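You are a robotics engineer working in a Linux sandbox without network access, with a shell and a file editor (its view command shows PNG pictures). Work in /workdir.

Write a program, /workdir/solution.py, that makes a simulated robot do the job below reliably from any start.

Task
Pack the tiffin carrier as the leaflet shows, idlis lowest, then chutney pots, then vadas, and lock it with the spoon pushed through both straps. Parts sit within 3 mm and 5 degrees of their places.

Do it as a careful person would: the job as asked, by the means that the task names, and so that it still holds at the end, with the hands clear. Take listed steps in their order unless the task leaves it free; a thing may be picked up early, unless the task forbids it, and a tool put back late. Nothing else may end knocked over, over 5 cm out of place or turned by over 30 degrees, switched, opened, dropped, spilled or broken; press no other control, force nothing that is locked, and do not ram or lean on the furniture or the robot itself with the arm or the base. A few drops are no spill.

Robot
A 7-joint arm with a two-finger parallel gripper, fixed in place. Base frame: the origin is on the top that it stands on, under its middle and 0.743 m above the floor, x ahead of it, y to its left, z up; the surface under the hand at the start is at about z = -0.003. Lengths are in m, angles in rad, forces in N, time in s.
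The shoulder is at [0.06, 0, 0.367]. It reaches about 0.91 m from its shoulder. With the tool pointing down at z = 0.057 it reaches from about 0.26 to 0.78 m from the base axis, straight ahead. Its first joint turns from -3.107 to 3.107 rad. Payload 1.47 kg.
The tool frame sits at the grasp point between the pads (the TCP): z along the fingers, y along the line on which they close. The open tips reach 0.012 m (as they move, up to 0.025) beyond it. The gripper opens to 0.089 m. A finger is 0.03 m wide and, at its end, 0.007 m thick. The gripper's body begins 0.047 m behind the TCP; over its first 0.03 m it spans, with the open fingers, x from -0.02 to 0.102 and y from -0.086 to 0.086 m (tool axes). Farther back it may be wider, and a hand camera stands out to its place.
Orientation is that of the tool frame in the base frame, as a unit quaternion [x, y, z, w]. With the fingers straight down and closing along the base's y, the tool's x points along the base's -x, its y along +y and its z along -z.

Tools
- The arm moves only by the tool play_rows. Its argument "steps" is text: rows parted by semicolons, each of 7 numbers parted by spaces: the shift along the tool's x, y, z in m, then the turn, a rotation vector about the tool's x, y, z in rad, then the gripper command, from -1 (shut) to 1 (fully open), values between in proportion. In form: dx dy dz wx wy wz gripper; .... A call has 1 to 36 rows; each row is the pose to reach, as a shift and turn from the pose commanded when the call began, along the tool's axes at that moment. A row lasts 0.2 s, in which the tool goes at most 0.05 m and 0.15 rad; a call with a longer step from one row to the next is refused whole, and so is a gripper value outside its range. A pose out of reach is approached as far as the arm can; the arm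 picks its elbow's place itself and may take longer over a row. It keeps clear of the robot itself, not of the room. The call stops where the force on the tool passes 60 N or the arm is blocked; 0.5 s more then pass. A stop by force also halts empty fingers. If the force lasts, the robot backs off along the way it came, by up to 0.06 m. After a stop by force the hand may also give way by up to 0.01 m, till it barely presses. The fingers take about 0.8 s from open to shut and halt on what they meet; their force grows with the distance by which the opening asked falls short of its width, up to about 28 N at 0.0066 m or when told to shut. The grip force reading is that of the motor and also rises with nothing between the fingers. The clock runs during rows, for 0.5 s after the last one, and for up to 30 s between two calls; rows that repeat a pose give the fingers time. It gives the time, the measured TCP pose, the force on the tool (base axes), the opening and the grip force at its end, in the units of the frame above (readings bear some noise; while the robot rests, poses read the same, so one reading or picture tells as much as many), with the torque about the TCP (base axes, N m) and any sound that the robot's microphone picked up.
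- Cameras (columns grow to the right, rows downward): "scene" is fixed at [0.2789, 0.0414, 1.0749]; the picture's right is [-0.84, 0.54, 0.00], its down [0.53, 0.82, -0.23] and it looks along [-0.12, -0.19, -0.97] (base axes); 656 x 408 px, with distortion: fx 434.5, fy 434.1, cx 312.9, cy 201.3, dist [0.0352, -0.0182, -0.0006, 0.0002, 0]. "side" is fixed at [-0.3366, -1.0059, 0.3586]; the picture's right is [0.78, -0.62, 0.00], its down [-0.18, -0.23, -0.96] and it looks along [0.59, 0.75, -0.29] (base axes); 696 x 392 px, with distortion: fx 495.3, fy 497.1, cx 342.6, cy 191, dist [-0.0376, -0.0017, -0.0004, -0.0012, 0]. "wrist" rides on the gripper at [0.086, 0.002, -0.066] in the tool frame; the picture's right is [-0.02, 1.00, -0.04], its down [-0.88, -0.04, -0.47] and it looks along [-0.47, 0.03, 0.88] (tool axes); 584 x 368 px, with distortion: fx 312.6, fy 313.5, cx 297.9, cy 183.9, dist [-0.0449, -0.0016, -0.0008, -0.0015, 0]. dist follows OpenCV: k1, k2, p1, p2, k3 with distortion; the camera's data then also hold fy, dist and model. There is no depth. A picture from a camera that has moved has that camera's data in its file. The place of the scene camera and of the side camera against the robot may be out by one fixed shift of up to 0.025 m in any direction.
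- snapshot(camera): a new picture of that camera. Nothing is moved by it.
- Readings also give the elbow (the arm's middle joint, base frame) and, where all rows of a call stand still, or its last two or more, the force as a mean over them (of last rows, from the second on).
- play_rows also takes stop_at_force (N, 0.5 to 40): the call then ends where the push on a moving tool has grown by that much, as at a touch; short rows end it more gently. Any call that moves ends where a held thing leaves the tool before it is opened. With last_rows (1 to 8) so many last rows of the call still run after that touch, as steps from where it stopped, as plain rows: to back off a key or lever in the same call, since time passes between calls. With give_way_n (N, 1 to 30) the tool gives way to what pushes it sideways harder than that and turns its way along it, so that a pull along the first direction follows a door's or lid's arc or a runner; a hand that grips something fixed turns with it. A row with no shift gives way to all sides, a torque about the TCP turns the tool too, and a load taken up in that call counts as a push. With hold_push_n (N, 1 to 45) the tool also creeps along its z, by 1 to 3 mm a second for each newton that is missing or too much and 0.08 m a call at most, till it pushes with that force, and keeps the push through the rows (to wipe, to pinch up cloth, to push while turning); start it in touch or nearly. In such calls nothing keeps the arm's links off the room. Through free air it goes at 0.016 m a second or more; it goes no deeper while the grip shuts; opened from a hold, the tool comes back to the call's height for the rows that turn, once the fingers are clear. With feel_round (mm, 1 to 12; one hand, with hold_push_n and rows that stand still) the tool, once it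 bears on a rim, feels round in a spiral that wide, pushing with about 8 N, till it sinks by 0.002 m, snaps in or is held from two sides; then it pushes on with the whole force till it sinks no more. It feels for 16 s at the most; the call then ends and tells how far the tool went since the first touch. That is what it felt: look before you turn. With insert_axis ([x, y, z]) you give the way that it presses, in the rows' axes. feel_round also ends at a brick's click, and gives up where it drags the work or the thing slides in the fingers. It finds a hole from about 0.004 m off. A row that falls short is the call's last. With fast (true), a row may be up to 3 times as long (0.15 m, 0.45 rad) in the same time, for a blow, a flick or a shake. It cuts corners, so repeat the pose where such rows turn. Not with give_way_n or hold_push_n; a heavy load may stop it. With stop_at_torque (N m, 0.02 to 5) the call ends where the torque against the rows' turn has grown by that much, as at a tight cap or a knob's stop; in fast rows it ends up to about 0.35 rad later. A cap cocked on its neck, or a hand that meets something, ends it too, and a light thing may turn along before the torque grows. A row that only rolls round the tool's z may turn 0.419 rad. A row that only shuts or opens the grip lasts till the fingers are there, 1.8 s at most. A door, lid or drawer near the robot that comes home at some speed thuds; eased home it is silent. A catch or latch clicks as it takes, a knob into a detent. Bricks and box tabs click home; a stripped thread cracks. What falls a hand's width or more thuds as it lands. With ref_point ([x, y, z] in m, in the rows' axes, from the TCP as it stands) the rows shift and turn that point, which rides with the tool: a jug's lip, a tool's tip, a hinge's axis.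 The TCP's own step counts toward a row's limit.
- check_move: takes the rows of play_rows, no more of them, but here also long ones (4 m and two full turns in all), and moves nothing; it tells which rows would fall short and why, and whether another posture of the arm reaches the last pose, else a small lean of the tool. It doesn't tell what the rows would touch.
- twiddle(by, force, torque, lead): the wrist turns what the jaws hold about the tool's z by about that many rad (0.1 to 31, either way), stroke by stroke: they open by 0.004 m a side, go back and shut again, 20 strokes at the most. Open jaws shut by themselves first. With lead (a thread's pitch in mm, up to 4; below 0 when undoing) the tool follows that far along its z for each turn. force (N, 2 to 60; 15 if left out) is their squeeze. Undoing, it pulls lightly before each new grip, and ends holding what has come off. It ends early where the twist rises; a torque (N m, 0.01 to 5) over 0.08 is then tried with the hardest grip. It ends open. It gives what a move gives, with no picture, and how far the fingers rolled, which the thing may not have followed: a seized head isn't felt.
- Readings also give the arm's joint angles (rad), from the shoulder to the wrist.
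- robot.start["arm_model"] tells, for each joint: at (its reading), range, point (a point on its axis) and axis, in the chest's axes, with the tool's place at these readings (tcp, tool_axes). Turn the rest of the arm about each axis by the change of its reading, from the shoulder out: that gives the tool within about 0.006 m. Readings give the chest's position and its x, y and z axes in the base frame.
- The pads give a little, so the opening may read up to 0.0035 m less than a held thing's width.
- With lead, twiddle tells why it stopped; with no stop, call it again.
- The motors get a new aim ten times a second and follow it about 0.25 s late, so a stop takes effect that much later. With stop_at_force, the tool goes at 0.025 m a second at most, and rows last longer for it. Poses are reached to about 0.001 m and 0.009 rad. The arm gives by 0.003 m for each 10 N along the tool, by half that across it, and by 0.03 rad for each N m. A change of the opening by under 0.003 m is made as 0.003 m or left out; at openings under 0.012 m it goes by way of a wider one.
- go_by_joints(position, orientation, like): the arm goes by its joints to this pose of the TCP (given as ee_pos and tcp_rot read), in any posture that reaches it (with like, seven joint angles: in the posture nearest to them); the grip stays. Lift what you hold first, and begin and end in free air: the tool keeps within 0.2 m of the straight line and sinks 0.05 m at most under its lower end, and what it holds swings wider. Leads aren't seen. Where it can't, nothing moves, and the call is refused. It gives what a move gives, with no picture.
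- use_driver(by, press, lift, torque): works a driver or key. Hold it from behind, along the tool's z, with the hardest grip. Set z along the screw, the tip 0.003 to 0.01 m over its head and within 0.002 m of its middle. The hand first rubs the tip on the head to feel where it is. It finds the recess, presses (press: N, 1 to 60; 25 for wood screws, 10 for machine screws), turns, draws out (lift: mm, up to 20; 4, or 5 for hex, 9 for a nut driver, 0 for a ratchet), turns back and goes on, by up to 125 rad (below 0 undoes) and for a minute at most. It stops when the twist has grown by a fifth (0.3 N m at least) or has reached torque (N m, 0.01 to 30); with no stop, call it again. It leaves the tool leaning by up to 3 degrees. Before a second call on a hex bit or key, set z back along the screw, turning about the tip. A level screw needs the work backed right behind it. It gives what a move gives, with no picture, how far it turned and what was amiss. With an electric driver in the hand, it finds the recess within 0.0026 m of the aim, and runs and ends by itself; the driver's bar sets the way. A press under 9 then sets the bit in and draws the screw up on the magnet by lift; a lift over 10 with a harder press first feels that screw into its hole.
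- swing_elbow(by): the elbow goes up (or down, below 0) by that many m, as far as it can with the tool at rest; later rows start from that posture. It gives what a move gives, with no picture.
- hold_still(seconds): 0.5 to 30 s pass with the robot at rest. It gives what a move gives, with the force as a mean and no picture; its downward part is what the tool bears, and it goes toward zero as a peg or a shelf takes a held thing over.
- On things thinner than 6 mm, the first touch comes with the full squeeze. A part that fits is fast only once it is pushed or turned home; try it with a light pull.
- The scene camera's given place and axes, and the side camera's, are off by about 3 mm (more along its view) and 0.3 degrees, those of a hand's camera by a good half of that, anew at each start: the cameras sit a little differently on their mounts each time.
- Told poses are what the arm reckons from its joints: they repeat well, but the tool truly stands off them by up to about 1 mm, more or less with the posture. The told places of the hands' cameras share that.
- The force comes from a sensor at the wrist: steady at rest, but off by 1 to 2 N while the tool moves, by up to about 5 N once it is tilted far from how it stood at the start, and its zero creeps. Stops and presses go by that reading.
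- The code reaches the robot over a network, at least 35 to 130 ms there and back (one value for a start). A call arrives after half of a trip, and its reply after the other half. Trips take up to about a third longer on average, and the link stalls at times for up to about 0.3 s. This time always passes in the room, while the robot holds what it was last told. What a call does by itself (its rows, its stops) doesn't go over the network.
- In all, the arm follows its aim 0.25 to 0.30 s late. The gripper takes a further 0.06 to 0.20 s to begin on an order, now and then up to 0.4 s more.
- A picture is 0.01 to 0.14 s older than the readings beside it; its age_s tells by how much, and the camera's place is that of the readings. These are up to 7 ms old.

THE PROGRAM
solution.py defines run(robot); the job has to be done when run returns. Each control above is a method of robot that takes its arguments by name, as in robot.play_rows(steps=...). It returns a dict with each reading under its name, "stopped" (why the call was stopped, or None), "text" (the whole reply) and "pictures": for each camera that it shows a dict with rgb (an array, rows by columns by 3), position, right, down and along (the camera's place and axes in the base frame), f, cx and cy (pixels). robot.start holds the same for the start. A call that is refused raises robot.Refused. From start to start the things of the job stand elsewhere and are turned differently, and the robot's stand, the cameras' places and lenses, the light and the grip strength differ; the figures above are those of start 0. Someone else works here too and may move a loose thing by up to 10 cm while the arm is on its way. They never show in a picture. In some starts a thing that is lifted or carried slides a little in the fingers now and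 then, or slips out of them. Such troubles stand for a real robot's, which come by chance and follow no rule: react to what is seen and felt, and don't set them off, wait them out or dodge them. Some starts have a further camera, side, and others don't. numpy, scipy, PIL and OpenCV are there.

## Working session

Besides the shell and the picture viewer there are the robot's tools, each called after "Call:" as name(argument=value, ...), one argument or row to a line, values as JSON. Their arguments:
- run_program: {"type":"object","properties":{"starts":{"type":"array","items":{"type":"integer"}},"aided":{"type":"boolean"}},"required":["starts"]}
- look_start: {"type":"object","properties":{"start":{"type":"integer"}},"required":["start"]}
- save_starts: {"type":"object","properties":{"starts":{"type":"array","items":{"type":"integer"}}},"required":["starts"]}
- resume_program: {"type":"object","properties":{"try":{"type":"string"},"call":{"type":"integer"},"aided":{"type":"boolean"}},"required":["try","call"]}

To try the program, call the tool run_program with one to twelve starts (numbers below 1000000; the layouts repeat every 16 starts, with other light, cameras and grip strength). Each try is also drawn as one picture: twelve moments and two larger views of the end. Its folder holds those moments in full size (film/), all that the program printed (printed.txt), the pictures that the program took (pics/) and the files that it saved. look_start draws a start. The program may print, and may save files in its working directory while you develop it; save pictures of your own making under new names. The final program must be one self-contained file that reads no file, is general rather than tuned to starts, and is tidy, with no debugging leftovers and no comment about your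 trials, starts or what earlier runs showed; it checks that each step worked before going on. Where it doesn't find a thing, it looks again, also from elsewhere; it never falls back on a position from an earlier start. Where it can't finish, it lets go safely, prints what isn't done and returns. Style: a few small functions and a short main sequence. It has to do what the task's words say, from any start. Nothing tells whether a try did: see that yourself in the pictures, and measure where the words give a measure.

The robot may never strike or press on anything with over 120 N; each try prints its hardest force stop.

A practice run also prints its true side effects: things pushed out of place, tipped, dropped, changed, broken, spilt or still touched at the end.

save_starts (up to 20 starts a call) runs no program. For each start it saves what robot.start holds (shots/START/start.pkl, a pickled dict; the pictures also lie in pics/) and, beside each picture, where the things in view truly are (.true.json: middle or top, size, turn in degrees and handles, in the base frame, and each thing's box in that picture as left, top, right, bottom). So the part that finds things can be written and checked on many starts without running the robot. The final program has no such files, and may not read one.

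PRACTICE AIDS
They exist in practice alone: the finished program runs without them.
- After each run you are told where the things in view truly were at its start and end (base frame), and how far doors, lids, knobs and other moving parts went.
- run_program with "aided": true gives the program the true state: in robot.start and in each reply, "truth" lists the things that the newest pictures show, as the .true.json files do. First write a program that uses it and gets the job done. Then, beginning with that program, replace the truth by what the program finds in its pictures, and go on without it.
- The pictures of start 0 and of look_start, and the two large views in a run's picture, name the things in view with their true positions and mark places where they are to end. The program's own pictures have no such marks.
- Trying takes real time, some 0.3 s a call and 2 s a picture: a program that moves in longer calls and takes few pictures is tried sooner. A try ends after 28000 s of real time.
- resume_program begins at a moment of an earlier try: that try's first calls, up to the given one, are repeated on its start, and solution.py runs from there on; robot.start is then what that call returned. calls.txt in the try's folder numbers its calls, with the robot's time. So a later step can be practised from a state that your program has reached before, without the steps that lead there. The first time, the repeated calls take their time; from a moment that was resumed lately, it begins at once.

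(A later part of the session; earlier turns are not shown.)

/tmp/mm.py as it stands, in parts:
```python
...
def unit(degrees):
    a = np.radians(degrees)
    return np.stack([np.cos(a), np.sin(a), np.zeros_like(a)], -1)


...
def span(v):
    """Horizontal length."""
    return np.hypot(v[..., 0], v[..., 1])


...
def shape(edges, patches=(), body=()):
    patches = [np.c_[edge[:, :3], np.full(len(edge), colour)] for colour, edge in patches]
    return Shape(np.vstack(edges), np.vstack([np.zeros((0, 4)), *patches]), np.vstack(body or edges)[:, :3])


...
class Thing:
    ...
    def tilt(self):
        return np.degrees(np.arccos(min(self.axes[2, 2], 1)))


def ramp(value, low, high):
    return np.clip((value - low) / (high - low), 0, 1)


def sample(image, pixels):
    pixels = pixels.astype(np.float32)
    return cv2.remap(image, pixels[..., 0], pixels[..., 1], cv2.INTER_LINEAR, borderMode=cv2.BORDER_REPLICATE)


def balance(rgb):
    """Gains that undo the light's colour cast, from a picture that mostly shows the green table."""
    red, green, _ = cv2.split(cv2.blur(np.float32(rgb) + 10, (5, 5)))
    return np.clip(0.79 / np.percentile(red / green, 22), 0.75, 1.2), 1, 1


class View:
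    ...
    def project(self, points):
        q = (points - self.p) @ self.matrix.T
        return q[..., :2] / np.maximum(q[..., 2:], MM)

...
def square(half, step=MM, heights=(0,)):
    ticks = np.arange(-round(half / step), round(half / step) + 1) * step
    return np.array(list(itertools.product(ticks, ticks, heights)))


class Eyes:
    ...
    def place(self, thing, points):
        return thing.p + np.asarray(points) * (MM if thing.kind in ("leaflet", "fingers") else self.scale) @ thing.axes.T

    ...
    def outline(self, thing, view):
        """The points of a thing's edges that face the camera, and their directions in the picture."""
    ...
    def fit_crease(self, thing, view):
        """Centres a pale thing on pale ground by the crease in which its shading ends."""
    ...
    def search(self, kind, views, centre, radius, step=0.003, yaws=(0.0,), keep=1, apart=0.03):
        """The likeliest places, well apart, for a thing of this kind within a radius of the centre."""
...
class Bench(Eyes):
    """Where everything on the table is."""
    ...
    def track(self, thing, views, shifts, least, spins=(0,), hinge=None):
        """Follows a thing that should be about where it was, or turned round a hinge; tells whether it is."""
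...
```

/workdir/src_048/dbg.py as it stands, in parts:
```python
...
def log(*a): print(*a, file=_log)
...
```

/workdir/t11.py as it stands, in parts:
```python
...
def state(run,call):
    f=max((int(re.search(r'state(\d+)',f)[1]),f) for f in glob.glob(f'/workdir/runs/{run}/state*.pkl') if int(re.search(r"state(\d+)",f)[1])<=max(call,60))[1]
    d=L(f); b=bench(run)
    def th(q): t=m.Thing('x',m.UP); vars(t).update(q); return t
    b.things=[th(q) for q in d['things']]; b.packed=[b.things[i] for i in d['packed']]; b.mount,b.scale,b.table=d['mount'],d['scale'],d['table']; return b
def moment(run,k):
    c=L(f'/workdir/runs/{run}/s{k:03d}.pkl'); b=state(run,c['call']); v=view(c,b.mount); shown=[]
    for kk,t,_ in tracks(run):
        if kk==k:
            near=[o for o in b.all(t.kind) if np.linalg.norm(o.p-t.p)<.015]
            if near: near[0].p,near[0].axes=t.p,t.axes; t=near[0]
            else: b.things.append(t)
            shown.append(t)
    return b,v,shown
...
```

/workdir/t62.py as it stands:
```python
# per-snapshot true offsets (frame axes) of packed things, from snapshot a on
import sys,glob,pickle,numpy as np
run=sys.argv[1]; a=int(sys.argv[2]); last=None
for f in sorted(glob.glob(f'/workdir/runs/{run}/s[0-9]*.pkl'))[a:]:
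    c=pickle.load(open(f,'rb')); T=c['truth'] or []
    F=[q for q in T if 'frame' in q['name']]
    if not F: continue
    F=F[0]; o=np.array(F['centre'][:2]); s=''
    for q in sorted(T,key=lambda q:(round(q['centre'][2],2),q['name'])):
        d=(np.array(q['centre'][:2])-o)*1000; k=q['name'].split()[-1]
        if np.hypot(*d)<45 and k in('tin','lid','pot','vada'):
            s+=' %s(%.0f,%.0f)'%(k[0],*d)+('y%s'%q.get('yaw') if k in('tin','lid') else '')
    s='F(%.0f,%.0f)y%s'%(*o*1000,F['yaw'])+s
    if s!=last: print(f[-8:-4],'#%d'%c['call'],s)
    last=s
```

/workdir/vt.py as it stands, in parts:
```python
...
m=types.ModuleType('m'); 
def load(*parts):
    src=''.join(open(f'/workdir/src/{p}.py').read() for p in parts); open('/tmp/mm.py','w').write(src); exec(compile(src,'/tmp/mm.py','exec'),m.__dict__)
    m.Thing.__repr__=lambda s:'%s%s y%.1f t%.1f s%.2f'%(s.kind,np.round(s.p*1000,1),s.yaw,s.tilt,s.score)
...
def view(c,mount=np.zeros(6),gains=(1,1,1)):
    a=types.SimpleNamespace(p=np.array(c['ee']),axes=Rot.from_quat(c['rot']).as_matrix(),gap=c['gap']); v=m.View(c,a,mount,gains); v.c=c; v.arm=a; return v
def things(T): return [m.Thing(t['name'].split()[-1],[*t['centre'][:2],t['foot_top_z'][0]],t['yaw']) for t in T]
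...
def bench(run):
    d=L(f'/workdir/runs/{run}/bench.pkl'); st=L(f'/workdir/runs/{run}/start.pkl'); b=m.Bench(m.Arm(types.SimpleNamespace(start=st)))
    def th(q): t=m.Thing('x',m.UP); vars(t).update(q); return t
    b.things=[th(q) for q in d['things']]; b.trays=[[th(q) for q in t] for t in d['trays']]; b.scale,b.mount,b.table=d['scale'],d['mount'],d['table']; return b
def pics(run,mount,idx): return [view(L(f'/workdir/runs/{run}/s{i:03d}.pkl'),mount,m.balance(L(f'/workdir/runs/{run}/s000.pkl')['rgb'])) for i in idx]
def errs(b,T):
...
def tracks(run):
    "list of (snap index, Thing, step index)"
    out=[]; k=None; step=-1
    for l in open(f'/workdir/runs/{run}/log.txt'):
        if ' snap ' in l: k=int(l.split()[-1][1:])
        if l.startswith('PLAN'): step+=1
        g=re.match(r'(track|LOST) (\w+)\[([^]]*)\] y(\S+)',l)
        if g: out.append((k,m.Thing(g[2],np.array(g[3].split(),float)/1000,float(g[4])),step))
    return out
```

```bash
cd /workdir; W=150 ./lg 050_start102 855 985 | grep -v -E "hold|check_move" | cut -c1-130 | awk 'NR<=26 || NR%2==0' | head -75
```

```text
 #855 go_b [297.5 -334.8 329.6] y102.2 l33.0 F [-0.5, -0.1, -0.8] g30.7/27.9 
 #857 play 4 [298. -334.2 233.2] y102.2 l33.1 F [-0.6, -0.3, -0.9] g30.7/28.3 
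 #859 snap s087
track lid[300.2 -344.7 192.4] y162.5 t0.7 s0.50 by [0. 0.1 -1.5] ERR [-0.8 -0.7 1.4] tilt1 was0.17 +0
shows 0.00 ERR [-0.1 1.5 1.1] dyaw0.1
 pose c0.0 294 [0.055 0. 0.34 0. 0.089]
 #860 play 4 [297.4 -334.2 329.5] y102.2 l32.9 F [-0.7, -0.3, -0.5] g30.7/28.1 
 #861 go_b [275.9 -294.8 346.9] y116.2 l-0.0 F [-0.6, -0.3, -0.6] g30.7/28.1 
 #864 snap s088
track frame[300.4 -343.5 -4.9] y-178.2 s0.35 by [0.5 1. -0.] ERR [0.4 2.5 1.1] dyaw-0.2 was0.23 +14
track frame[300.6 -343.8 -4.9] y-178.5 s0.30 by [0.1 -0.3 -0.] ERR [0.6 2.2 1.1] dyaw-0.5 was0.27 +0
track tin[300.4 -342.8 76.1] y-38.2 s0.39 by [-0. -0.1 0.] ERR [0.4 2.2 1.1] was0.38 +0
 #865 go_b [298.6 -333.3 330.1] y101.7 l32.8 F [-0.6, -0.1, -0.7] g30.7/27.8 
 #867 play 4 [298.1 -334.9 233.4] y101.6 l33.0 F [-0.8, -0.3, -0.7] g30.7/28.0 
 #869 snap s089
track lid[299.9 -345.1 192.] y161.8 t1.0 s0.50 by [-0.3 -0.2 -1.5] ERR [-1.1 -1.1 1.] tilt1 was0.23 +0
shows 0.00 ERR [0.6 2.2 1.1] dyaw-0.5
 #870 play 4 [298.9 -333.4 216.] y101.6 l33.1 F [-0.7, -0.2, -0.6] g30.7/28.7 
 #872 play 2 [298.7 -333.5 221.] y101.6 l33.1 F [-0.5, 0.1, -0.8] g30.7/27.9 
 #873 play 1 [298.6 -333.2 220.4] y101.6 l32.5 F [-0.7, 0.0, -0.8] g30.7/28.2 
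 #874 play 15 @3 [298.6 -333.8 163.9] y101.6 l32.7 F [-0.6, -0.3, -0.4] g30.7/27.4 
 #875 play 9 @5 [298.2 -333.2 158.1] y101.6 l32.7 F [-0.4, -0.3, 0.5] g30.7/27.4 TOUCH7
seat 3.6 [-0.5 -0. 1.3]
 #877 play 4 [298. -333.1 172.6] y101.6 l32.6 F [-0.9, -0.3, -0.8] g30.7/27.1 
 #879 snap s090
track lid[300.3 -342.2 131.5] y161.9 t0.8 s0.47 by [-0.1 0.9 -1.4] ERR [-0.7 -0.2 1.5] was0.14 +0
 #881 play 1 [296.8 -333.6 177.9] y106.4 l32.7 F [-0.8, -0.3, -0.7] g30.7/27.6 
seat 1.3 [-1.2 -0.8 3.4]
 #885 play 1 [295.1 -334.3 160.4] y111.3 l32.7 F [-0.4, -0.3, -0.7] g30.7/27.9 
seat 3.4 [-0.5 -0.2 0.7]
 #889 play 1 [297.4 -334.1 162.5] y116.3 l32.7 F [-0.7, -0.2, -0.9] g30.7/28.3 
seat 3.3 [-0.8 -0. 0.8]
 #893 play 1 [295.3 -336.5 163.] y121.6 l32.8 F [-0.3, -0.4, -0.9] g30.7/27.5 
seat 3.8 [-0.7 0. 0.8]
 #897 play 1 [294.9 -333.2 163.4] y121.5 l32.9 F [-0.6, -0.1, -1.0] g30.7/27.9 
seat 1.1 [-0.8 -0. 0.5]
 #901 play 1 [292.7 -335.8 163.] y121.6 l32.8 F [-0.2, 0.1, -1.1] g30.7/28.0 
seat 1.3 [-0.8 -0.1 0.5]
 #905 play 2 [296.6 -333. 162.2] y121.5 l32.9 F [-0.6, -0.2, -0.9] g30.7/28.0 
seat 7.2 [-0.8 0.1 0.5]
 #909 play 1 [296.5 -336.6 166.2] y121.5 l32.8 F [-0.5, 0.1, -0.8] g30.7/28.3 
seat 1.2 [-0.9 -0. 0.6]
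 #913 play 2 [293.1 -332. 162.2] y121.5 l32.8 F [-0.7, -0.4, -0.9] g30.7/27.8 
seat 6.0 [-0.8 -0.2 -0.3]
 #917 play 1 [292.6 -334.7 165.4] y121.5 l32.8 F [-1.0, 0.0, -1.0] g30.7/28.4 
seat 1.1 [-0.4 -0.1 4.2]
 #921 play 2 [297.4 -334.5 160.1] y121.5 l32.8 F [-1.5, -0.6, -0.6] g30.7/27.9 
seat 1.1 [-1.2 -0.3 3.]
 #925 play 1 [295.1 -337.3 160.3] y121.6 l32.8 F [-0.5, -0.2, -0.5] g30.7/28.2 
seat 1.5 [-0.7 -0.1 3.3]
 #929 play 2 [295.7 -331.4 160.8] y121.4 l32.9 F [-0.5, -0.9, -0.2] g30.7/28.5 
seat 1.1 [-0.7 -0.2 0.8]
 #933 play 1 [295.7 -334.2 162.3] y121.4 l32.9 F [-1.0, -0.3, -0.7] g30.7/27.9 
seat 1.4 [-0.6 -0.4 0.7]
 #938 play 4 [294.9 -334.4 185.7] y121.5 l32.9 F [-0.7, -0.4, 0.1] g42.9/0.1 
 #940 play 1 [294.9 -334.7 249.2] y121.5 l32.8 F [-0.81, -0.23, -0.08] g88.8/0.0 
 #941 play 4 [294.6 -334.9 329.] y121.6 l32.9 F [-0.9, -0.3, -0.2] g88.8/0.0 
 #944 play 3 [275.6 -290.9 265.6] y115.4 l18.0 F [-0.5, -0.4, 0.1] g88.8/0.1 
track frame[299.8 -342.4 -4.9] y-178.1 s0.36 by [-0.8 1.4 -0.] ERR [-0.2 1.6 1.1] dyaw-0.1 was0.19 +14
track tin[299.2 -341.1 76.1] y-37.8 s0.36 by [-0.4 0.3 0.] ERR [-1.8 -0.1 1.1] was0.31 +0
RESULT lid seen [-0.6 1.8 -0.] 1.9 TRUE [0. 2. 0.3] 2.0
 pose c0.0 300.0 [-0.005 0. 0.027 0. 0.]
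 #948 play 3 [275. -290.5 328.9] y115.4 l18.0 F [-0.6, -0.3, -0.1] g0.0/22.1 
 #951 play 4 [302.4 -344.9 248.9] y121.8 l0.1 F [-0.4, -0.4, 0.2] g0.0/22.2 
 #954 play 9 @1.5 [302.1 -345.3 168.9] y121.7 l0.1 F [-0.3, -0.4, 0.1] g0.0/22.3 
 #958 play 1 [302.1 -345.3 167.6] y121.7 l0.1 F [-0.2, -0.5, 0.1] g0.0/22.7 
 #962 play 1 [302.2 -345.4 165.6] y121.7 l0.1 F [-0.5, -0.5, 0.1] g0.0/22.5 
 #966 play 1 [302.2 -345.6 165.1] y121.7 l0.1 F [-0.2, -0.7, 0.8] g0.0/21.8 
 #971 play 1 [302.3 -346.2 165.] y121.8 l-0.1 F [-0.2, 0.4, 3.4] g0.0/22.1 
 #975 play 1 [302.9 -347.6 165.] y121.7 l-0.1 F [-0.3, 0.2, 1.1] g0.0/22.1 
 #977 play 3 [302.8 -348. 249.5] y121.8 l0.1 F [-0.3, -0.4, 0.0] g0.0/21.7 
 pose c0.0 294 [0.055 0. 0.26 18. 0.089]
 #980 go_b [274.2 -289. 329.9] y115.6 l17.9 F [-0.6, -0.3, 0.2] g88.8/0.0 
 #984 snap s092
track frame[300.3 -342.8 -4.9] y-178.3 s0.34 by [-0. 0.1 -0.] ERR [0.3 1.2 1.1] dyaw-0.3 was0.34 +0
```

```bash
cd /workdir; cat > t63.py <<'E'
import glob,re,sys
kind=sys.argv[1]; out=[]
for f in sorted(glob.glob('/workdir/runs/04[1-9]_*/log.txt')+glob.glob('/workdir/runs/05*/log.txt')):
    on=False; s=[]
    for l in open(f):
        if l.startswith('PLAN'): on=l.startswith('PLAN '+kind); s=[]
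        if on and l.startswith('seat'): s.append(l.split()[1])
        if on and l.startswith('RESULT') and s:
            g=re.search(r'TRUE \[([^]]*)\] (\S+) tilt(\d+)',l)
            out.append((len(s),f.split('/')[3].replace('_start','/')+':'+' '.join(s)+('>%s,z%s,t%s'%(g[2],g[1].split()[2],g[3]) if g else ''))); s=[]
print(' | '.join(o.split(':')[1] for n,o in out if n==1))
for n,o in out:
    if n>1: print(o)
E
python3 t63.py lid
```

```text
0.6>2.3,z-0.5,t0 | -0.2>1.0,z0.1,t0 | 0.8>1.4,z0.1,t0 | 0.0>1.4,z-0.2,t0 | 0.6>1.3,z-0.8,t0 | 0.6>2.3,z0.5,t0 | 0.1>1.0,z0.3,t0 | 0.9>2.1,z0.5,t0 | -0.3>1.4,z0.1,t0 | 0.5>0.5,z0.5,t0 | 0.4>2.1,z-0.8,t1 | -0.0>1.4,z-0.2,t0 | 0.2>1.6,z0.7,t0 | 0.2>1.5,z-0.5,t0 | 0.8>0.5,z0.5,t0 | -0.2>1.0,z0.1,t0 | 0.7>1.0,z-0.1,t0 | 0.6>1.1,z-0.5,t0 | 0.1>1.1,z-0.3,t0 | 0.2>2.3,z-0.5,t0 | -0.3>0.1,z0.1,t0 | 0.3>0.1,z-0.1,t0 | -0.2>2.3,z-0.5,t0 | 0.9>1.0,z0.3,t0 | 0.9>2.2,z-0.2,t0 | 0.3>1.6,z-0.8,t0
041/13:1.7 1.5 0.8>1.0,z-0.2,t0
041/26:1.8 1.7 -0.4>2.8,z-0.3,t0
041/31:4.9 5.8 5.0 3.5 9.1 6.9 10.2 8.8 9.7 6.3 3.3 3.4 4.8>3.2,z-0.5,t0
041/53:4.7 4.2 0.2>1.1,z-0.5,t0
046/22:1.1 0.2>1.0,z0.3,t0
046/27:7.2 0.2>2.3,z0.3,t0
046/30:4.0 3.9 1.9 -0.2>1.6,z0.7,t0
046/34:1.7 2.2 0.4>3.2,z-0.1,t0
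046/36:2.1 2.2 -0.1>2.0,z0.4,t0
046/41:19.8 0.3>3.3,z-0.8,t0
046/47:2.2 0.5>0.5,z-0.5,t0
048/103:1.6 0.3>1.0,z0.3,t0
048/104:2.4 1.9 1.3 -0.0>1.4,z-0.2,t0
048/107:2.4 0.8>0.3,z0.3,t0
049/100:1.1 0.9>2.0,z1.4,t0
049/105:1.3 1.1 1.3 0.2>2.1,z-0.8,t0
049/107:2.2 0.9>2.3,z0.3,t0
049/98:2.1 0.8>1.4,z-0.1,t0
050/102:3.6 1.3 3.4 3.3 3.8 1.1 1.3 7.2 1.2 6.0 1.1 1.1 1.5 1.1 1.4>2.0,z0.3,t0
050/112:2.1 0.8>1.1,z-0.5,t1
050/116:7.2 1.9 2.1 -0.3>2.3,z0.4,t0
050/119:2.1 0.3>2.3,z0.3,t0
050/125:1.5 1.3 1.5 1.3 1.5 1.4 1.3 6.5 1.0 4.2 3.5 5.4 0.8>2.2,z-0.2,t0
```

```bash
cd /workdir; for s in 125 112; do echo == $s; grep -E "^NUDGE|^RESULT tin|^track frame.*\+0$|^seat|^PLAN tin" runs/050_start$s/log.txt | awk '/^PLAN tin/{on=1} /^RESULT tin/{print last; print; next} /^track/{last=$0; next} /NUDGE tin|^seat|^PLAN/{print}' | sed -E 's/ +/ /g; s/t0.0 //; s/tilt0//; s/was.*//' | cut -c1-130 | head -$([ $s = 125 ] && echo 24 || echo 26); done
```

```text
== 125
PLAN tin[ 229.5 -291.6 -4.8] y0.0 s0.40 c1.0 [-0. 0.0574 0.0197 0. 0.0039] [210. 0.014 170. 0. ]
seat 6.6 [0.1 0.1 1.1]
seat 2.0 [-0. -0.2 0.3]
track frame[407.4 -20.3 -8.8] y95.0 s0.44 by [-0. -0. -0.] ERR [-0.6 0.7 -0.8]  dyaw-0.0 
RESULT tin seen [1.6 1.3 0. ] 2.1 TRUE [1. 0. 0.1] 1.0 
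NUDGE tin [-1.6 -1.3 -0. ]
track frame[406.7 -21.4 -8.8] y95.0 s0.40 by [ 0. 0. -0.] ERR [-0.3 0.6 -0.8]  dyaw-0.0 
RESULT tin seen [1.5 1.2 0. ] 2.0 TRUE [1. 0. 0.1] 1.0 
NUDGE tin [-1.5 -1.2 -0. ]
track frame[407.2 -21.7 -8.8] y95.0 s0.40 by [ 0. -0. -0.] ERR [-0.8 1.3 -0.8]  dyaw-0.0 
RESULT tin seen [1.5 1.3 0. ] 2.0 TRUE [1. 1. 0.1] 1.4 
NUDGE tin [-1.5 -1.3 -0. ]
track frame[406.5 -23.4 -8.8] y94.9 s0.40 by [ 0. -0. -0.] ERR [-0.5 0.6 -0.8]  dyaw-0.1 
RESULT tin seen [1.7 1.1 0. ] 2.1 TRUE [1. 0. 0.1] 1.0 
NUDGE tin [-1.7 -1.1 -0. ]
track frame[406.7 -23.5 -8.8] y94.9 s0.42 by [ 0. 0. -0.] ERR [-0.3 1.5 -0.8]  dyaw-0.1 
RESULT tin seen [1.6 1.3 0. ] 2.0 TRUE [1. 1. 0.1] 1.4 
PLAN tin[ 328.9 -200.2 -4.8] y-0.0 s0.38 c0.7 [-0. -0.0574 0.0197 0. 0.0039] [60. 0.014 20. 0. ]
seat 2.3 [-0.5 0.6 0.7]
seat 2.6 [-0.5 0.5 0.2]
track frame[406.9 -29. -8.8] y94.5 s0.35 by [-0. -0.1 -0. ] ERR [-0.1 1. -0.8]  dyaw0.5 
RESULT tin seen [1.7 1.5 0. ] 2.3 TRUE [2. 1. 0.] 2.2 
NUDGE tin [-1.7 -1.5 -0. ]
track frame[407.7 -29. -8.8] y94.5 s0.36 by [ 0. -0.1 -0. ] ERR [-0.3 1. -0.8]  dyaw0.5 
== 112
PLAN tin[359.5 -67.4 0.5] y0.0 s0.37 c1.5 [-0.003 -0.0632 0.0243 12. 0.0043] [ 90. 0.014 340. 0. ]
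seat 2.4 [-0.2 -0.9 -0.1]
track frame[ 207.1 -243. -3.5] y-88.3 s0.30 by [-0. -0. 0.] ERR [ 0.1 -0. -0.5]  dyaw-0.3 
RESULT tin seen [0.1 1.5 0. ] 1.5 TRUE [ 0. 1. -0.3] 1.0 
NUDGE tin [-0.1 -1.5 -0. ]
track frame[ 207.3 -243.2 -3.5] y-88.4 s0.31 by [ 0. -0. 0.] ERR [ 0.3 -0.2 -0.5]  dyaw-0.4 
RESULT tin seen [-0. 1.2 0. ] 1.2 TRUE [ 0. 1. -0.3] 1.0 
PLAN tin[236.6 112.5 0.5] y0.0 s0.45 c1.5 [-0.003 0.0632 0.0243 12. 0.0043] [350. 0.014 340. 0. ]
seat 129.2 [-0.3 -0.9 -0.3]
seat 132.0 [-0.2 -0.7 -0.4]
seat 2.0 [-0.2 -1.7 -0.1]
track frame[ 207.3 -242.7 -3.5] y-88.5 s0.27 by [ 0. -0.1 0. ] ERR [ 0.3 0.3 -0.5]  dyaw-0.5 
RESULT tin seen [2.7 1.6 0. ] 3.2 TRUE [ 3. 2. -0.] 3.6 
NUDGE tin [-2.7 -1.6 -0. ]
track frame[ 207.5 -243.1 -3.5] y-88.4 s0.30 by [ 0. -0. 0.] ERR [ 0.5 -0.1 -0.5]  dyaw-0.4 
RESULT tin seen [2.7 1.3 0. ] 3.0 TRUE [ 3. 1. -0.] 3.2 
NUDGE tin [-2.7 -1.3 -0. ]
track frame[ 207.3 -242.9 -3.5] y-88.4 s0.31 by [0. 0. 0.] ERR [ 0.3 0.1 -0.5]  dyaw-0.4 
RESULT tin seen [2.5 0.9 0. ] 2.7 TRUE [ 3. 1. -0.] 3.2 
NUDGE tin [-2.5 -0.9 -0. ]
track frame[ 207.3 -243.4 -3.5] y-88.4 s0.30 by [ 0.1 -0. 0. ] ERR [ 0.3 -0.4 -0.5]  dyaw-0.4 
RESULT tin seen [1.8 0.6 0. ] 2.0 TRUE [ 2. 0. -0.] 2.0 
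NUDGE tin [-1.8 -0.6 -0. ]
track frame[ 207.2 -243.2 -3.5] y-88.4 s0.32 by [ 0.1 0.1 -0. ] ERR [ 0.2 -0.2 -0.5]  dyaw-0.4 
RESULT tin seen [1.8 0.2 0. ] 1.8 TRUE [ 2. 0. -0.] 2.0 
PLAN tin[211.5 -36. 0.5] y-0.0 s0.43 c1.8 [ 0.0039 0.0632 0.0243 -15. 0.0043] [200. 0.014 200. 0. ]
```

```bash
cd /workdir; cat > t64.py <<'E'
import glob,re,sys
kind=sys.argv[1]; out=[]
for f in sorted(glob.glob('/workdir/runs/04[1-9]_*/log.txt')+glob.glob('/workdir/runs/05*/log.txt')):
    s=[]
    for l in list(open(f))+['PLAN']:
        if l.startswith('PLAN'):
            if s: out.append((f.split('/')[3].replace('_start','/'),s))
            s=[]
        if l.startswith('RESULT '+kind):
            g=re.search(r'seen \[[^]]*\] (\S+)( TRUE \[([^]]*)\] (\S+))?',l); s.append((float(g[1]),float(g[4] or 0)))
print(len(out),'no nudge',sum(len(s)==1 for _,s in out))
print(' | '.join('>'.join('%.1f'%a for a,b in s)+'/%.1f'%s[-1][1] for n,s in out if len(s)==2))
for n,s in out:
    if len(s)>2: print(n,'>'.join('%.1f'%a for a,b in s)+'/%.1f'%s[-1][1],end=' | ')
E
python3 t64.py tin; echo; for r in 041 046 048 049; do ./fin $r | awk '{m=0; for(i=2;i<=NF;i++){v=substr($i,2)+0; if(v>m){m=v;w=$i}}; printf "%s%s ",$1,w}'; echo; done
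```

```text
152 no nudge 97
1.6>0.4/0.0 | 1.5>1.2/1.0 | 1.6>1.3/1.4 | 1.7>1.4/1.2 | 2.3>1.0/1.6 | 1.7>1.4/2.1 | 2.9>1.1/1.6 | 2.4>0.4/0.9 | 1.5>1.3/1.5 | 1.5>0.6/0.0 | 1.4>1.1/1.8 | 2.2>1.2/1.0 | 1.7>0.9/0.2 | 1.7>1.4/1.1 | 1.5>0.6/0.2 | 2.2>0.5/1.1 | 1.9>0.7/0.5 | 1.9>0.6/1.3 | 1.9>0.9/1.2 | 1.4>1.2/1.6 | 2.2>0.5/0.0 | 1.5>0.8/1.0 | 1.4>0.6/1.0 | 1.9>0.7/1.3 | 1.6>0.4/0.0 | 1.7>0.8/1.0 | 1.7>0.2/1.1 | 1.5>0.2/0.7 | 1.8>0.3/1.0 | 1.4>0.2/1.4 | 1.5>1.2/1.0 | 1.8>1.4/1.0 | 1.6>0.2/0.2 | 1.5>0.6/0.5 | 1.9>0.5/0.5 | 1.4>1.2/1.0
041/13 1.7>1.7>1.6>1.5>1.5/1.4 | 041/17 1.9>2.6>1.0/1.1 | 041/19 1.6>1.8>1.4/1.0 | 046/27 2.4>2.3>2.3>0.5/0.3 | 048/101 1.6>1.4>1.2/2.0 | 048/101 2.1>1.9>2.0>2.7>1.8/1.4 | 048/96 2.1>1.8>1.3/1.4 | 048/96 2.8>2.1>2.1>2.0>1.9/2.2 | 049/101 1.7>1.5>1.3/1.0 | 049/101 2.3>2.1>2.6>2.4>2.1/1.4 | 049/107 2.0>2.5>1.3/1.4 | 049/107 1.9>1.4>1.2/1.1 | 049/98 1.7>1.7>1.6>1.5>1.3/1.0 | 050/112 3.2>3.0>2.7>2.0>1.8/2.0 | 050/114 1.8>1.6>0.2/1.0 | 050/117 2.1>1.7>1.2/1.4 | 050/125 2.1>2.0>2.0>2.1>2.0/1.4 | 050/125 2.3>2.2>2.3>2.2>2.2/1.4 | 050/125 2.7>2.6>2.4>2.4>2.4/2.2 | 
13:v1.7 16:v2.2 17:v1.5 18:v1.5 19:i1.8 20:t39.5 24:i1.9 25:i2.7 26:p1.4 28:i1.7 31:v4.7 53:p1.9 
22:t1.5 23:t2.3 27:i1.9 30:i4.1 32:i2.1 33:t2.0 34:v1.9 36:t1.4 41:v1.9 47:i1.6 
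96:t2.4 97:p1.4 98:h2.3 101:i3.5 103:h1.6 104:v2.0 105:v1.7 107:h2.1 109:p1.9 110:i2.1 111:i1.8 
98:p1.6 100:h2.2t2 101:p2.6 102:h18.3t3 105:l2.4 106:i2.8 107:v2.4 108:v2.4 111:p3.3 
```

```bash
cd /workdir; ./rs 049_start111; ./fin 049_start111; ./rs 048_start101 ; ./fin 048_start101; ./rs 046_start30; ./fin 046_start30; python3 t62.py 049_start111 45 | awk 'NR%2==1' | cut -c1-170 | tail -12
```

```text
111: t0.8/0.7 > > i1.0/0.7 i1.3/1.7 i0.7/0.8 > i0.8/0.8 i2.6/2.6 > i0.5/0.7 t1.4/1.0 > t0.2/1.4 p0.9/0.7 ~ p1.5/2.0 p0.3/0.7 ~ t1.2/1.4 v0.9/1.0 v0.6/1.3 v0.2/1.1 ~ l2.5/2.3 > l0.5/0.5 h0.7/0.6 s1.8
111: t1.0 i1.2 i0.8 i0.8 i2.1 t1.5 p0.8 p3.3 p0.9 t1.2 v1.1 v1.2 v0.8 l0.5 h0.6
101: ~ t1.6/1.0 > t1.4/1.0 > t1.2/2.0 i1.8/2.5 > i1.0/1.6 i1.0/2.1 i2.0/1.9 > i0.4/2.5 > i0.1/1.9 i1.4/1.6 t2.1/2.2 > t1.9/1.4 > t2.0/1.4 > t2.7/2.2 > t1.8/1.4 ! p1.2/1.7 ! p1.2/1.9 p0.9/0.6 t1.0/0.8 v0.5/1.0 v1.2/0.9 v0.8/0.6 l0.4/0.5 ~ h1.6/1.5 ~ ~ ~ ~ ! !
101: t2.0 i1.8 i1.7 i2.3 i3.5 t1.1 p1.3 p1.1 p3.3 t1.4 v1.7 v2.1 v3.3 l1.1 h2.3
30: t0.5/1.0 i1.0/0.7 ! ! ! ! i1.1/1.0 i1.7/2.4 i0.3/0.8 > i0.3/0.8 > i0.1/0.8 t1.5/1.0 > t0.6/0.0 p0.5/0.9 p0.1/0.4 p1.4/1.4 ~ t1.4/1.2 > t1.1/1.8 v1.7/2.0 v0.9/3.2 > v0.8/3.5 v1.3/2.4 l1.8/1.6 > l0.4/0.7 h0.7/1.4 ! ! ! ! ! ! ! !
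30: t1.4 i2.4 i2.9 i4.0 i4.1 t1.0 p2.1 p1.1 p3.1 t0.8 v3.5 v2.7 v3.1 l1.0 h1.1
s045 #543 F(337,-283)y-82.0 t(0,0)y1.0 t(1,0)y71.0
s049 #600 F(337,-283)y-82.0 t(0,0)y1.0 t(-1,-1)y71.0 p(17,-24)
s055 #639 F(337,-283)y-82.0 t(0,0)y1.0 p(18,-23) t(-1,-1)y71.0 p(11,25)
s061 #678 F(337,-283)y-82.0 t(0,0)y1.0 p(18,-23) p(10,25) t(-1,-1)y71.0 p(-29,-5)
s063 #687 F(337,-283)y-82.0 t(0,0)y1.0 p(-29,-4) p(18,-23) p(10,25) t(-1,-1)y71.0
s068 #729 F(337,-283)y-82.0 t(0,0)y1.0 p(-29,-4) p(18,-22) p(10,25) t(-1,0)y71.0 t(-1,1)y31.0
s072 #850 F(337,-281)y-81.0 t(-1,0)y2.0 p(-28,-5) p(18,-22) p(10,25) t(-1,-1)y72.0 t(-1,-1)y32.0 v(18,-24)
s078 #903 F(337,-281)y-81.0 t(-1,0)y2.0 p(-28,-5) p(18,-22) p(10,25) t(-1,-1)y72.0 v(18,-23) t(-1,-1)y32.0 v(10,26)
s084 #956 F(337,-281)y-81.0 t(-1,0)y2.0 p(-28,-5) p(18,-22) p(10,25) t(-1,-1)y72.0 v(18,-23) v(10,26) t(-1,-1)y32.0 v(-29,-5)
s090 #1001 F(337,-281)y-81.0 t(-1,0)y2.0 p(-28,-5) p(18,-22) p(10,25) t(-1,-1)y72.0 v(-29,-5) v(18,-23) v(10,26) t(-1,-1)y32.0 l(0,0)y112.0
s092 #1060 F(337,-281)y-81.0 t(-1,0)y2.0 p(-28,-5) p(18,-23) p(9,24) t(-1,-1)y72.0 v(-28,-5) v(19,-23) v(11,26) t(0,-1)y31.0 l(0,0)y112.0
```

```bash
cd /workdir; cat > t65.py <<'E'
# idli in tin: scores at filled and empty places
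from t11 import *
import pickle
part=int(sys.argv[1]); R=[]
runs=[r.split('/')[-1] for p in ('041','046','048','049','050') for r in sorted(glob.glob(f'/workdir/runs/{p}_*'))]
for run in runs[part::2]:
    if not os.path.exists(f'/workdir/runs/{run}/bench.pkl'): continue
    Ls=open(f'/workdir/runs/{run}/log.txt').read().split('\n'); ks=[]; k=None
    for i,l in enumerate(Ls):
        if ' snap ' in l: k=int(l.split()[-1][1:])
        if (l.startswith('crease') or l.startswith('LOST idli') and 'track tin' in Ls[i-1]) and k not in ks: ks.append(k)
    g=m.balance(L(f'/workdir/runs/{run}/s000.pkl')['rgb'])
    for k in ks[:5]:
        c=L(f'/workdir/runs/{run}/s{k:03d}.pkl'); b=state(run,c['call'])
        tr=[t for kk,t,_ in tracks(run) if kk==k]; fr=[t for t in tr if t.kind=='frame'][-1]; tin=[t for t in tr if t.kind=='tin'][-1]
        TT=things(c['truth']); F=[t for t in TT if t.kind=='frame'][0]
        ids=[t.p-F.p+fr.p for t in TT if t.kind=='idli' and m.span(t.p-F.p)<.05]
        R.append(dict(run=run,k=k,c={a:c[a] for a in c if a!='truth'},mount=b.mount,scale=b.scale,g=g,fr=(fr.p,fr.yaw),tin=tin.p,ids=ids))
pickle.dump(R,open(f'/tmp/idli{part}.pkl','wb')); print(len(R))
E
python3 t65.py 0 & python3 t65.py 1; wait
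cat > t66.py <<'E'
from t11 import *
import pickle
def valley(b,th,v,shifts,w):
    (points, way), tone = b.outline(th, v), v.tone.sum(2)
    pixels, normal = v.project(points + shifts[:, None]), way[:, ::-1] * [-1, 1]
    a,c,d=[m.sample(tone, pixels + k * normal) for k in (-w,0,w)]
    return m.ramp((np.minimum(a,d)-c)/c,0,.01).mean(1), m.ramp((a+d-2*c)/c,0,.02).mean(1)
out=[]
for r in pickle.load(open(f'/tmp/idli{sys.argv[1]}.pkl','rb')):
    b=m.Bench(None); b.scale=r['scale']; v=view(r['c'],r['mount'],r['g']); fr=m.Thing('frame',*r['fr']); tin=m.Thing('tin',r['tin'])
    for a in (45,135,225,315):
        p=b.place(fr,33*m.unit(a)+10*m.UP); d=min([m.span(q-p) for q in r['ids']]+[1])
        if .008<d<.03: continue
        th=m.Thing('idli',p); b.things=[fr,tin,th]+[m.Thing('idli',q) for q in r['ids'] if m.span(q-p)>.02]
        V=[x.max() for w in (3,4.5) for x in valley(b,th,v,m.square(.009),w)]
        b.track(th,[v],m.square(.012),0)
        out.append((d<.01,th.score,*V,r['run']))
pickle.dump(out,open(f'/tmp/io{sys.argv[1]}.pkl','wb'))
E
python3 t66.py 0 & python3 t66.py 1; wait; python3 - <<'E'
import pickle,numpy as np
O=pickle.load(open('/tmp/io0.pkl','rb'))+pickle.load(open('/tmp/io1.pkl','rb')); A=np.array([o[:-1] for o in O],float); P=A[:,0]>0
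print(P.sum(),(~P).sum())
for j in range(1,A.shape[1]): print(j,np.round(np.percentile(A[P,j],[0,1,5,50]),2),np.round(np.percentile(A[~P,j],[50,95,99,100]),2))
E
```

```text
108
127
558 381
1 [0.35 0.4  0.45 0.53] [0.25 0.35 0.38 0.42]
2 [0.41 0.44 0.47 0.56] [0.31 0.37 0.4  0.43]
3 [0.94 0.97 0.99 1.  ] [0.51 0.69 0.72 0.73]
4 [0.47 0.5  0.53 0.65] [0.38 0.44 0.56 0.58]
5 [0.97 1.   1.   1.  ] [0.58 0.77 0.81 0.83]
```

```bash
cd /workdir; cat > t67.py <<'E'
from t11 import *
import pickle
out=[]
for r in pickle.load(open(f'/tmp/idli{sys.argv[1]}.pkl','rb')):
    b=m.Bench(None); b.scale=r['scale']; v=view(r['c'],r['mount'],r['g']); fr=m.Thing('frame',*r['fr']); tin=m.Thing('tin',r['tin'])
    for a in (45,135,225,315):
        p=b.place(fr,33*m.unit(a)+10*m.UP); q=min(r['ids']+[p+1],key=lambda q:m.span(q-p))
        if m.span(q-p)>.008: continue
        th=m.Thing('idli',p); b.things=[fr,tin,th]+[m.Thing('idli',o) for o in r['ids'] if m.span(o-p)>.02]
        (points, way), shifts, tone = b.outline(th, v), m.square(0.012, 0.3e-3), v.tone.sum(2)
        pixels, normal = v.project(points + shifts[:, None]), way[:, ::-1] * [-1, 1]
        S={k:m.sample(tone, pixels + k * normal) for k in (-3.75,-3,-2.25, -0.75,0, 0.75, 2.25,3,3.75)}
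        bends = np.diff([S[k] for k in (-2.25, -0.75, 0.75, 2.25)], 2, axis=0)
        sharp = np.sqrt(np.hypot(np.maximum(bends.mean(0), 0), 0.7 * (bends[1] - bends[0]))).sum(1)
        dip=m.ramp((S[-3]+S[3])/S[0],2,2.02).mean(1)
        dip2=m.ramp((S[-3.75]+S[3.75])/(S[-.75]+S[.75]),1,1.01).mean(1)
        E=[p+shifts[s.argmax()]-q for s in (sharp,sharp*dip,sharp*(dip>.84),sharp*dip2)]
        b.track(th,[v],m.square(.012),0); E.append(th.p-q); b.fit_crease(th,v); E.append(th.p-q)
        out.append((r['run'],r['k'],np.array(E)*1000,dip[(sharp*dip).argmax()],dip2[(sharp*dip2).argmax()],m.unit(fr.yaw+a)))
pickle.dump(out,open(f'/tmp/io{sys.argv[1]}.pkl','wb'))
E
python3 t67.py 0 & python3 t67.py 1; wait; python3 - <<'E'
import pickle,numpy as np
O=pickle.load(open('/tmp/io0.pkl','rb'))+pickle.load(open('/tmp/io1.pkl','rb')); E=np.array([o[2] for o in O]); D=np.hypot(E[...,0],E[...,1]); U=np.array([o[5] for o in O])
for j in range(D.shape[1]): print(j,np.round(np.percentile(D[:,j],[50,90,97,99,100]),2),'radial %.2f'%(E[:,j]*U).sum(1).mean())
print(np.percentile([o[3] for o in O],[0,1,5,50]),np.percentile([o[4] for o in O],[0,1,5,50]))
print([(O[i][0],O[i][1],round(D[i,1],1)) for i in np.argsort(-D[:,1])[:8]])
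E
```

```text
0 [0.53 1.03 1.31 1.56 2.44] radial 0.01
1 [0.53 1.   1.29 1.5  2.44] radial -0.04
2 [0.53 1.03 1.31 1.56 2.44] radial 0.01
3 [0.53 1.02 1.29 1.5  2.44] radial -0.02
4 [0.71 2.15 3.98 4.56 6.24] radial -0.06
5 [0.56 1.04 1.28 1.47 3.19] radial 0.00
[0.96875    0.99107506 0.99989775 1.        ] [0.96875    0.98672632 1.         1.        ]
[('050_start117', 39, np.float64(2.4)), ('041_start28', 27, np.float64(1.8)), ('046_start41', 31, np.float64(1.7)), ('050_start108', 19, np.float64(1.6)), ('041_start28', 20, np.float64(1.6)), ('041_start28', 26, np.float64(1.5)), ('048_start110', 19, np.float64(1.5)), ('048_start101', 36, np.float64(1.5))]
```

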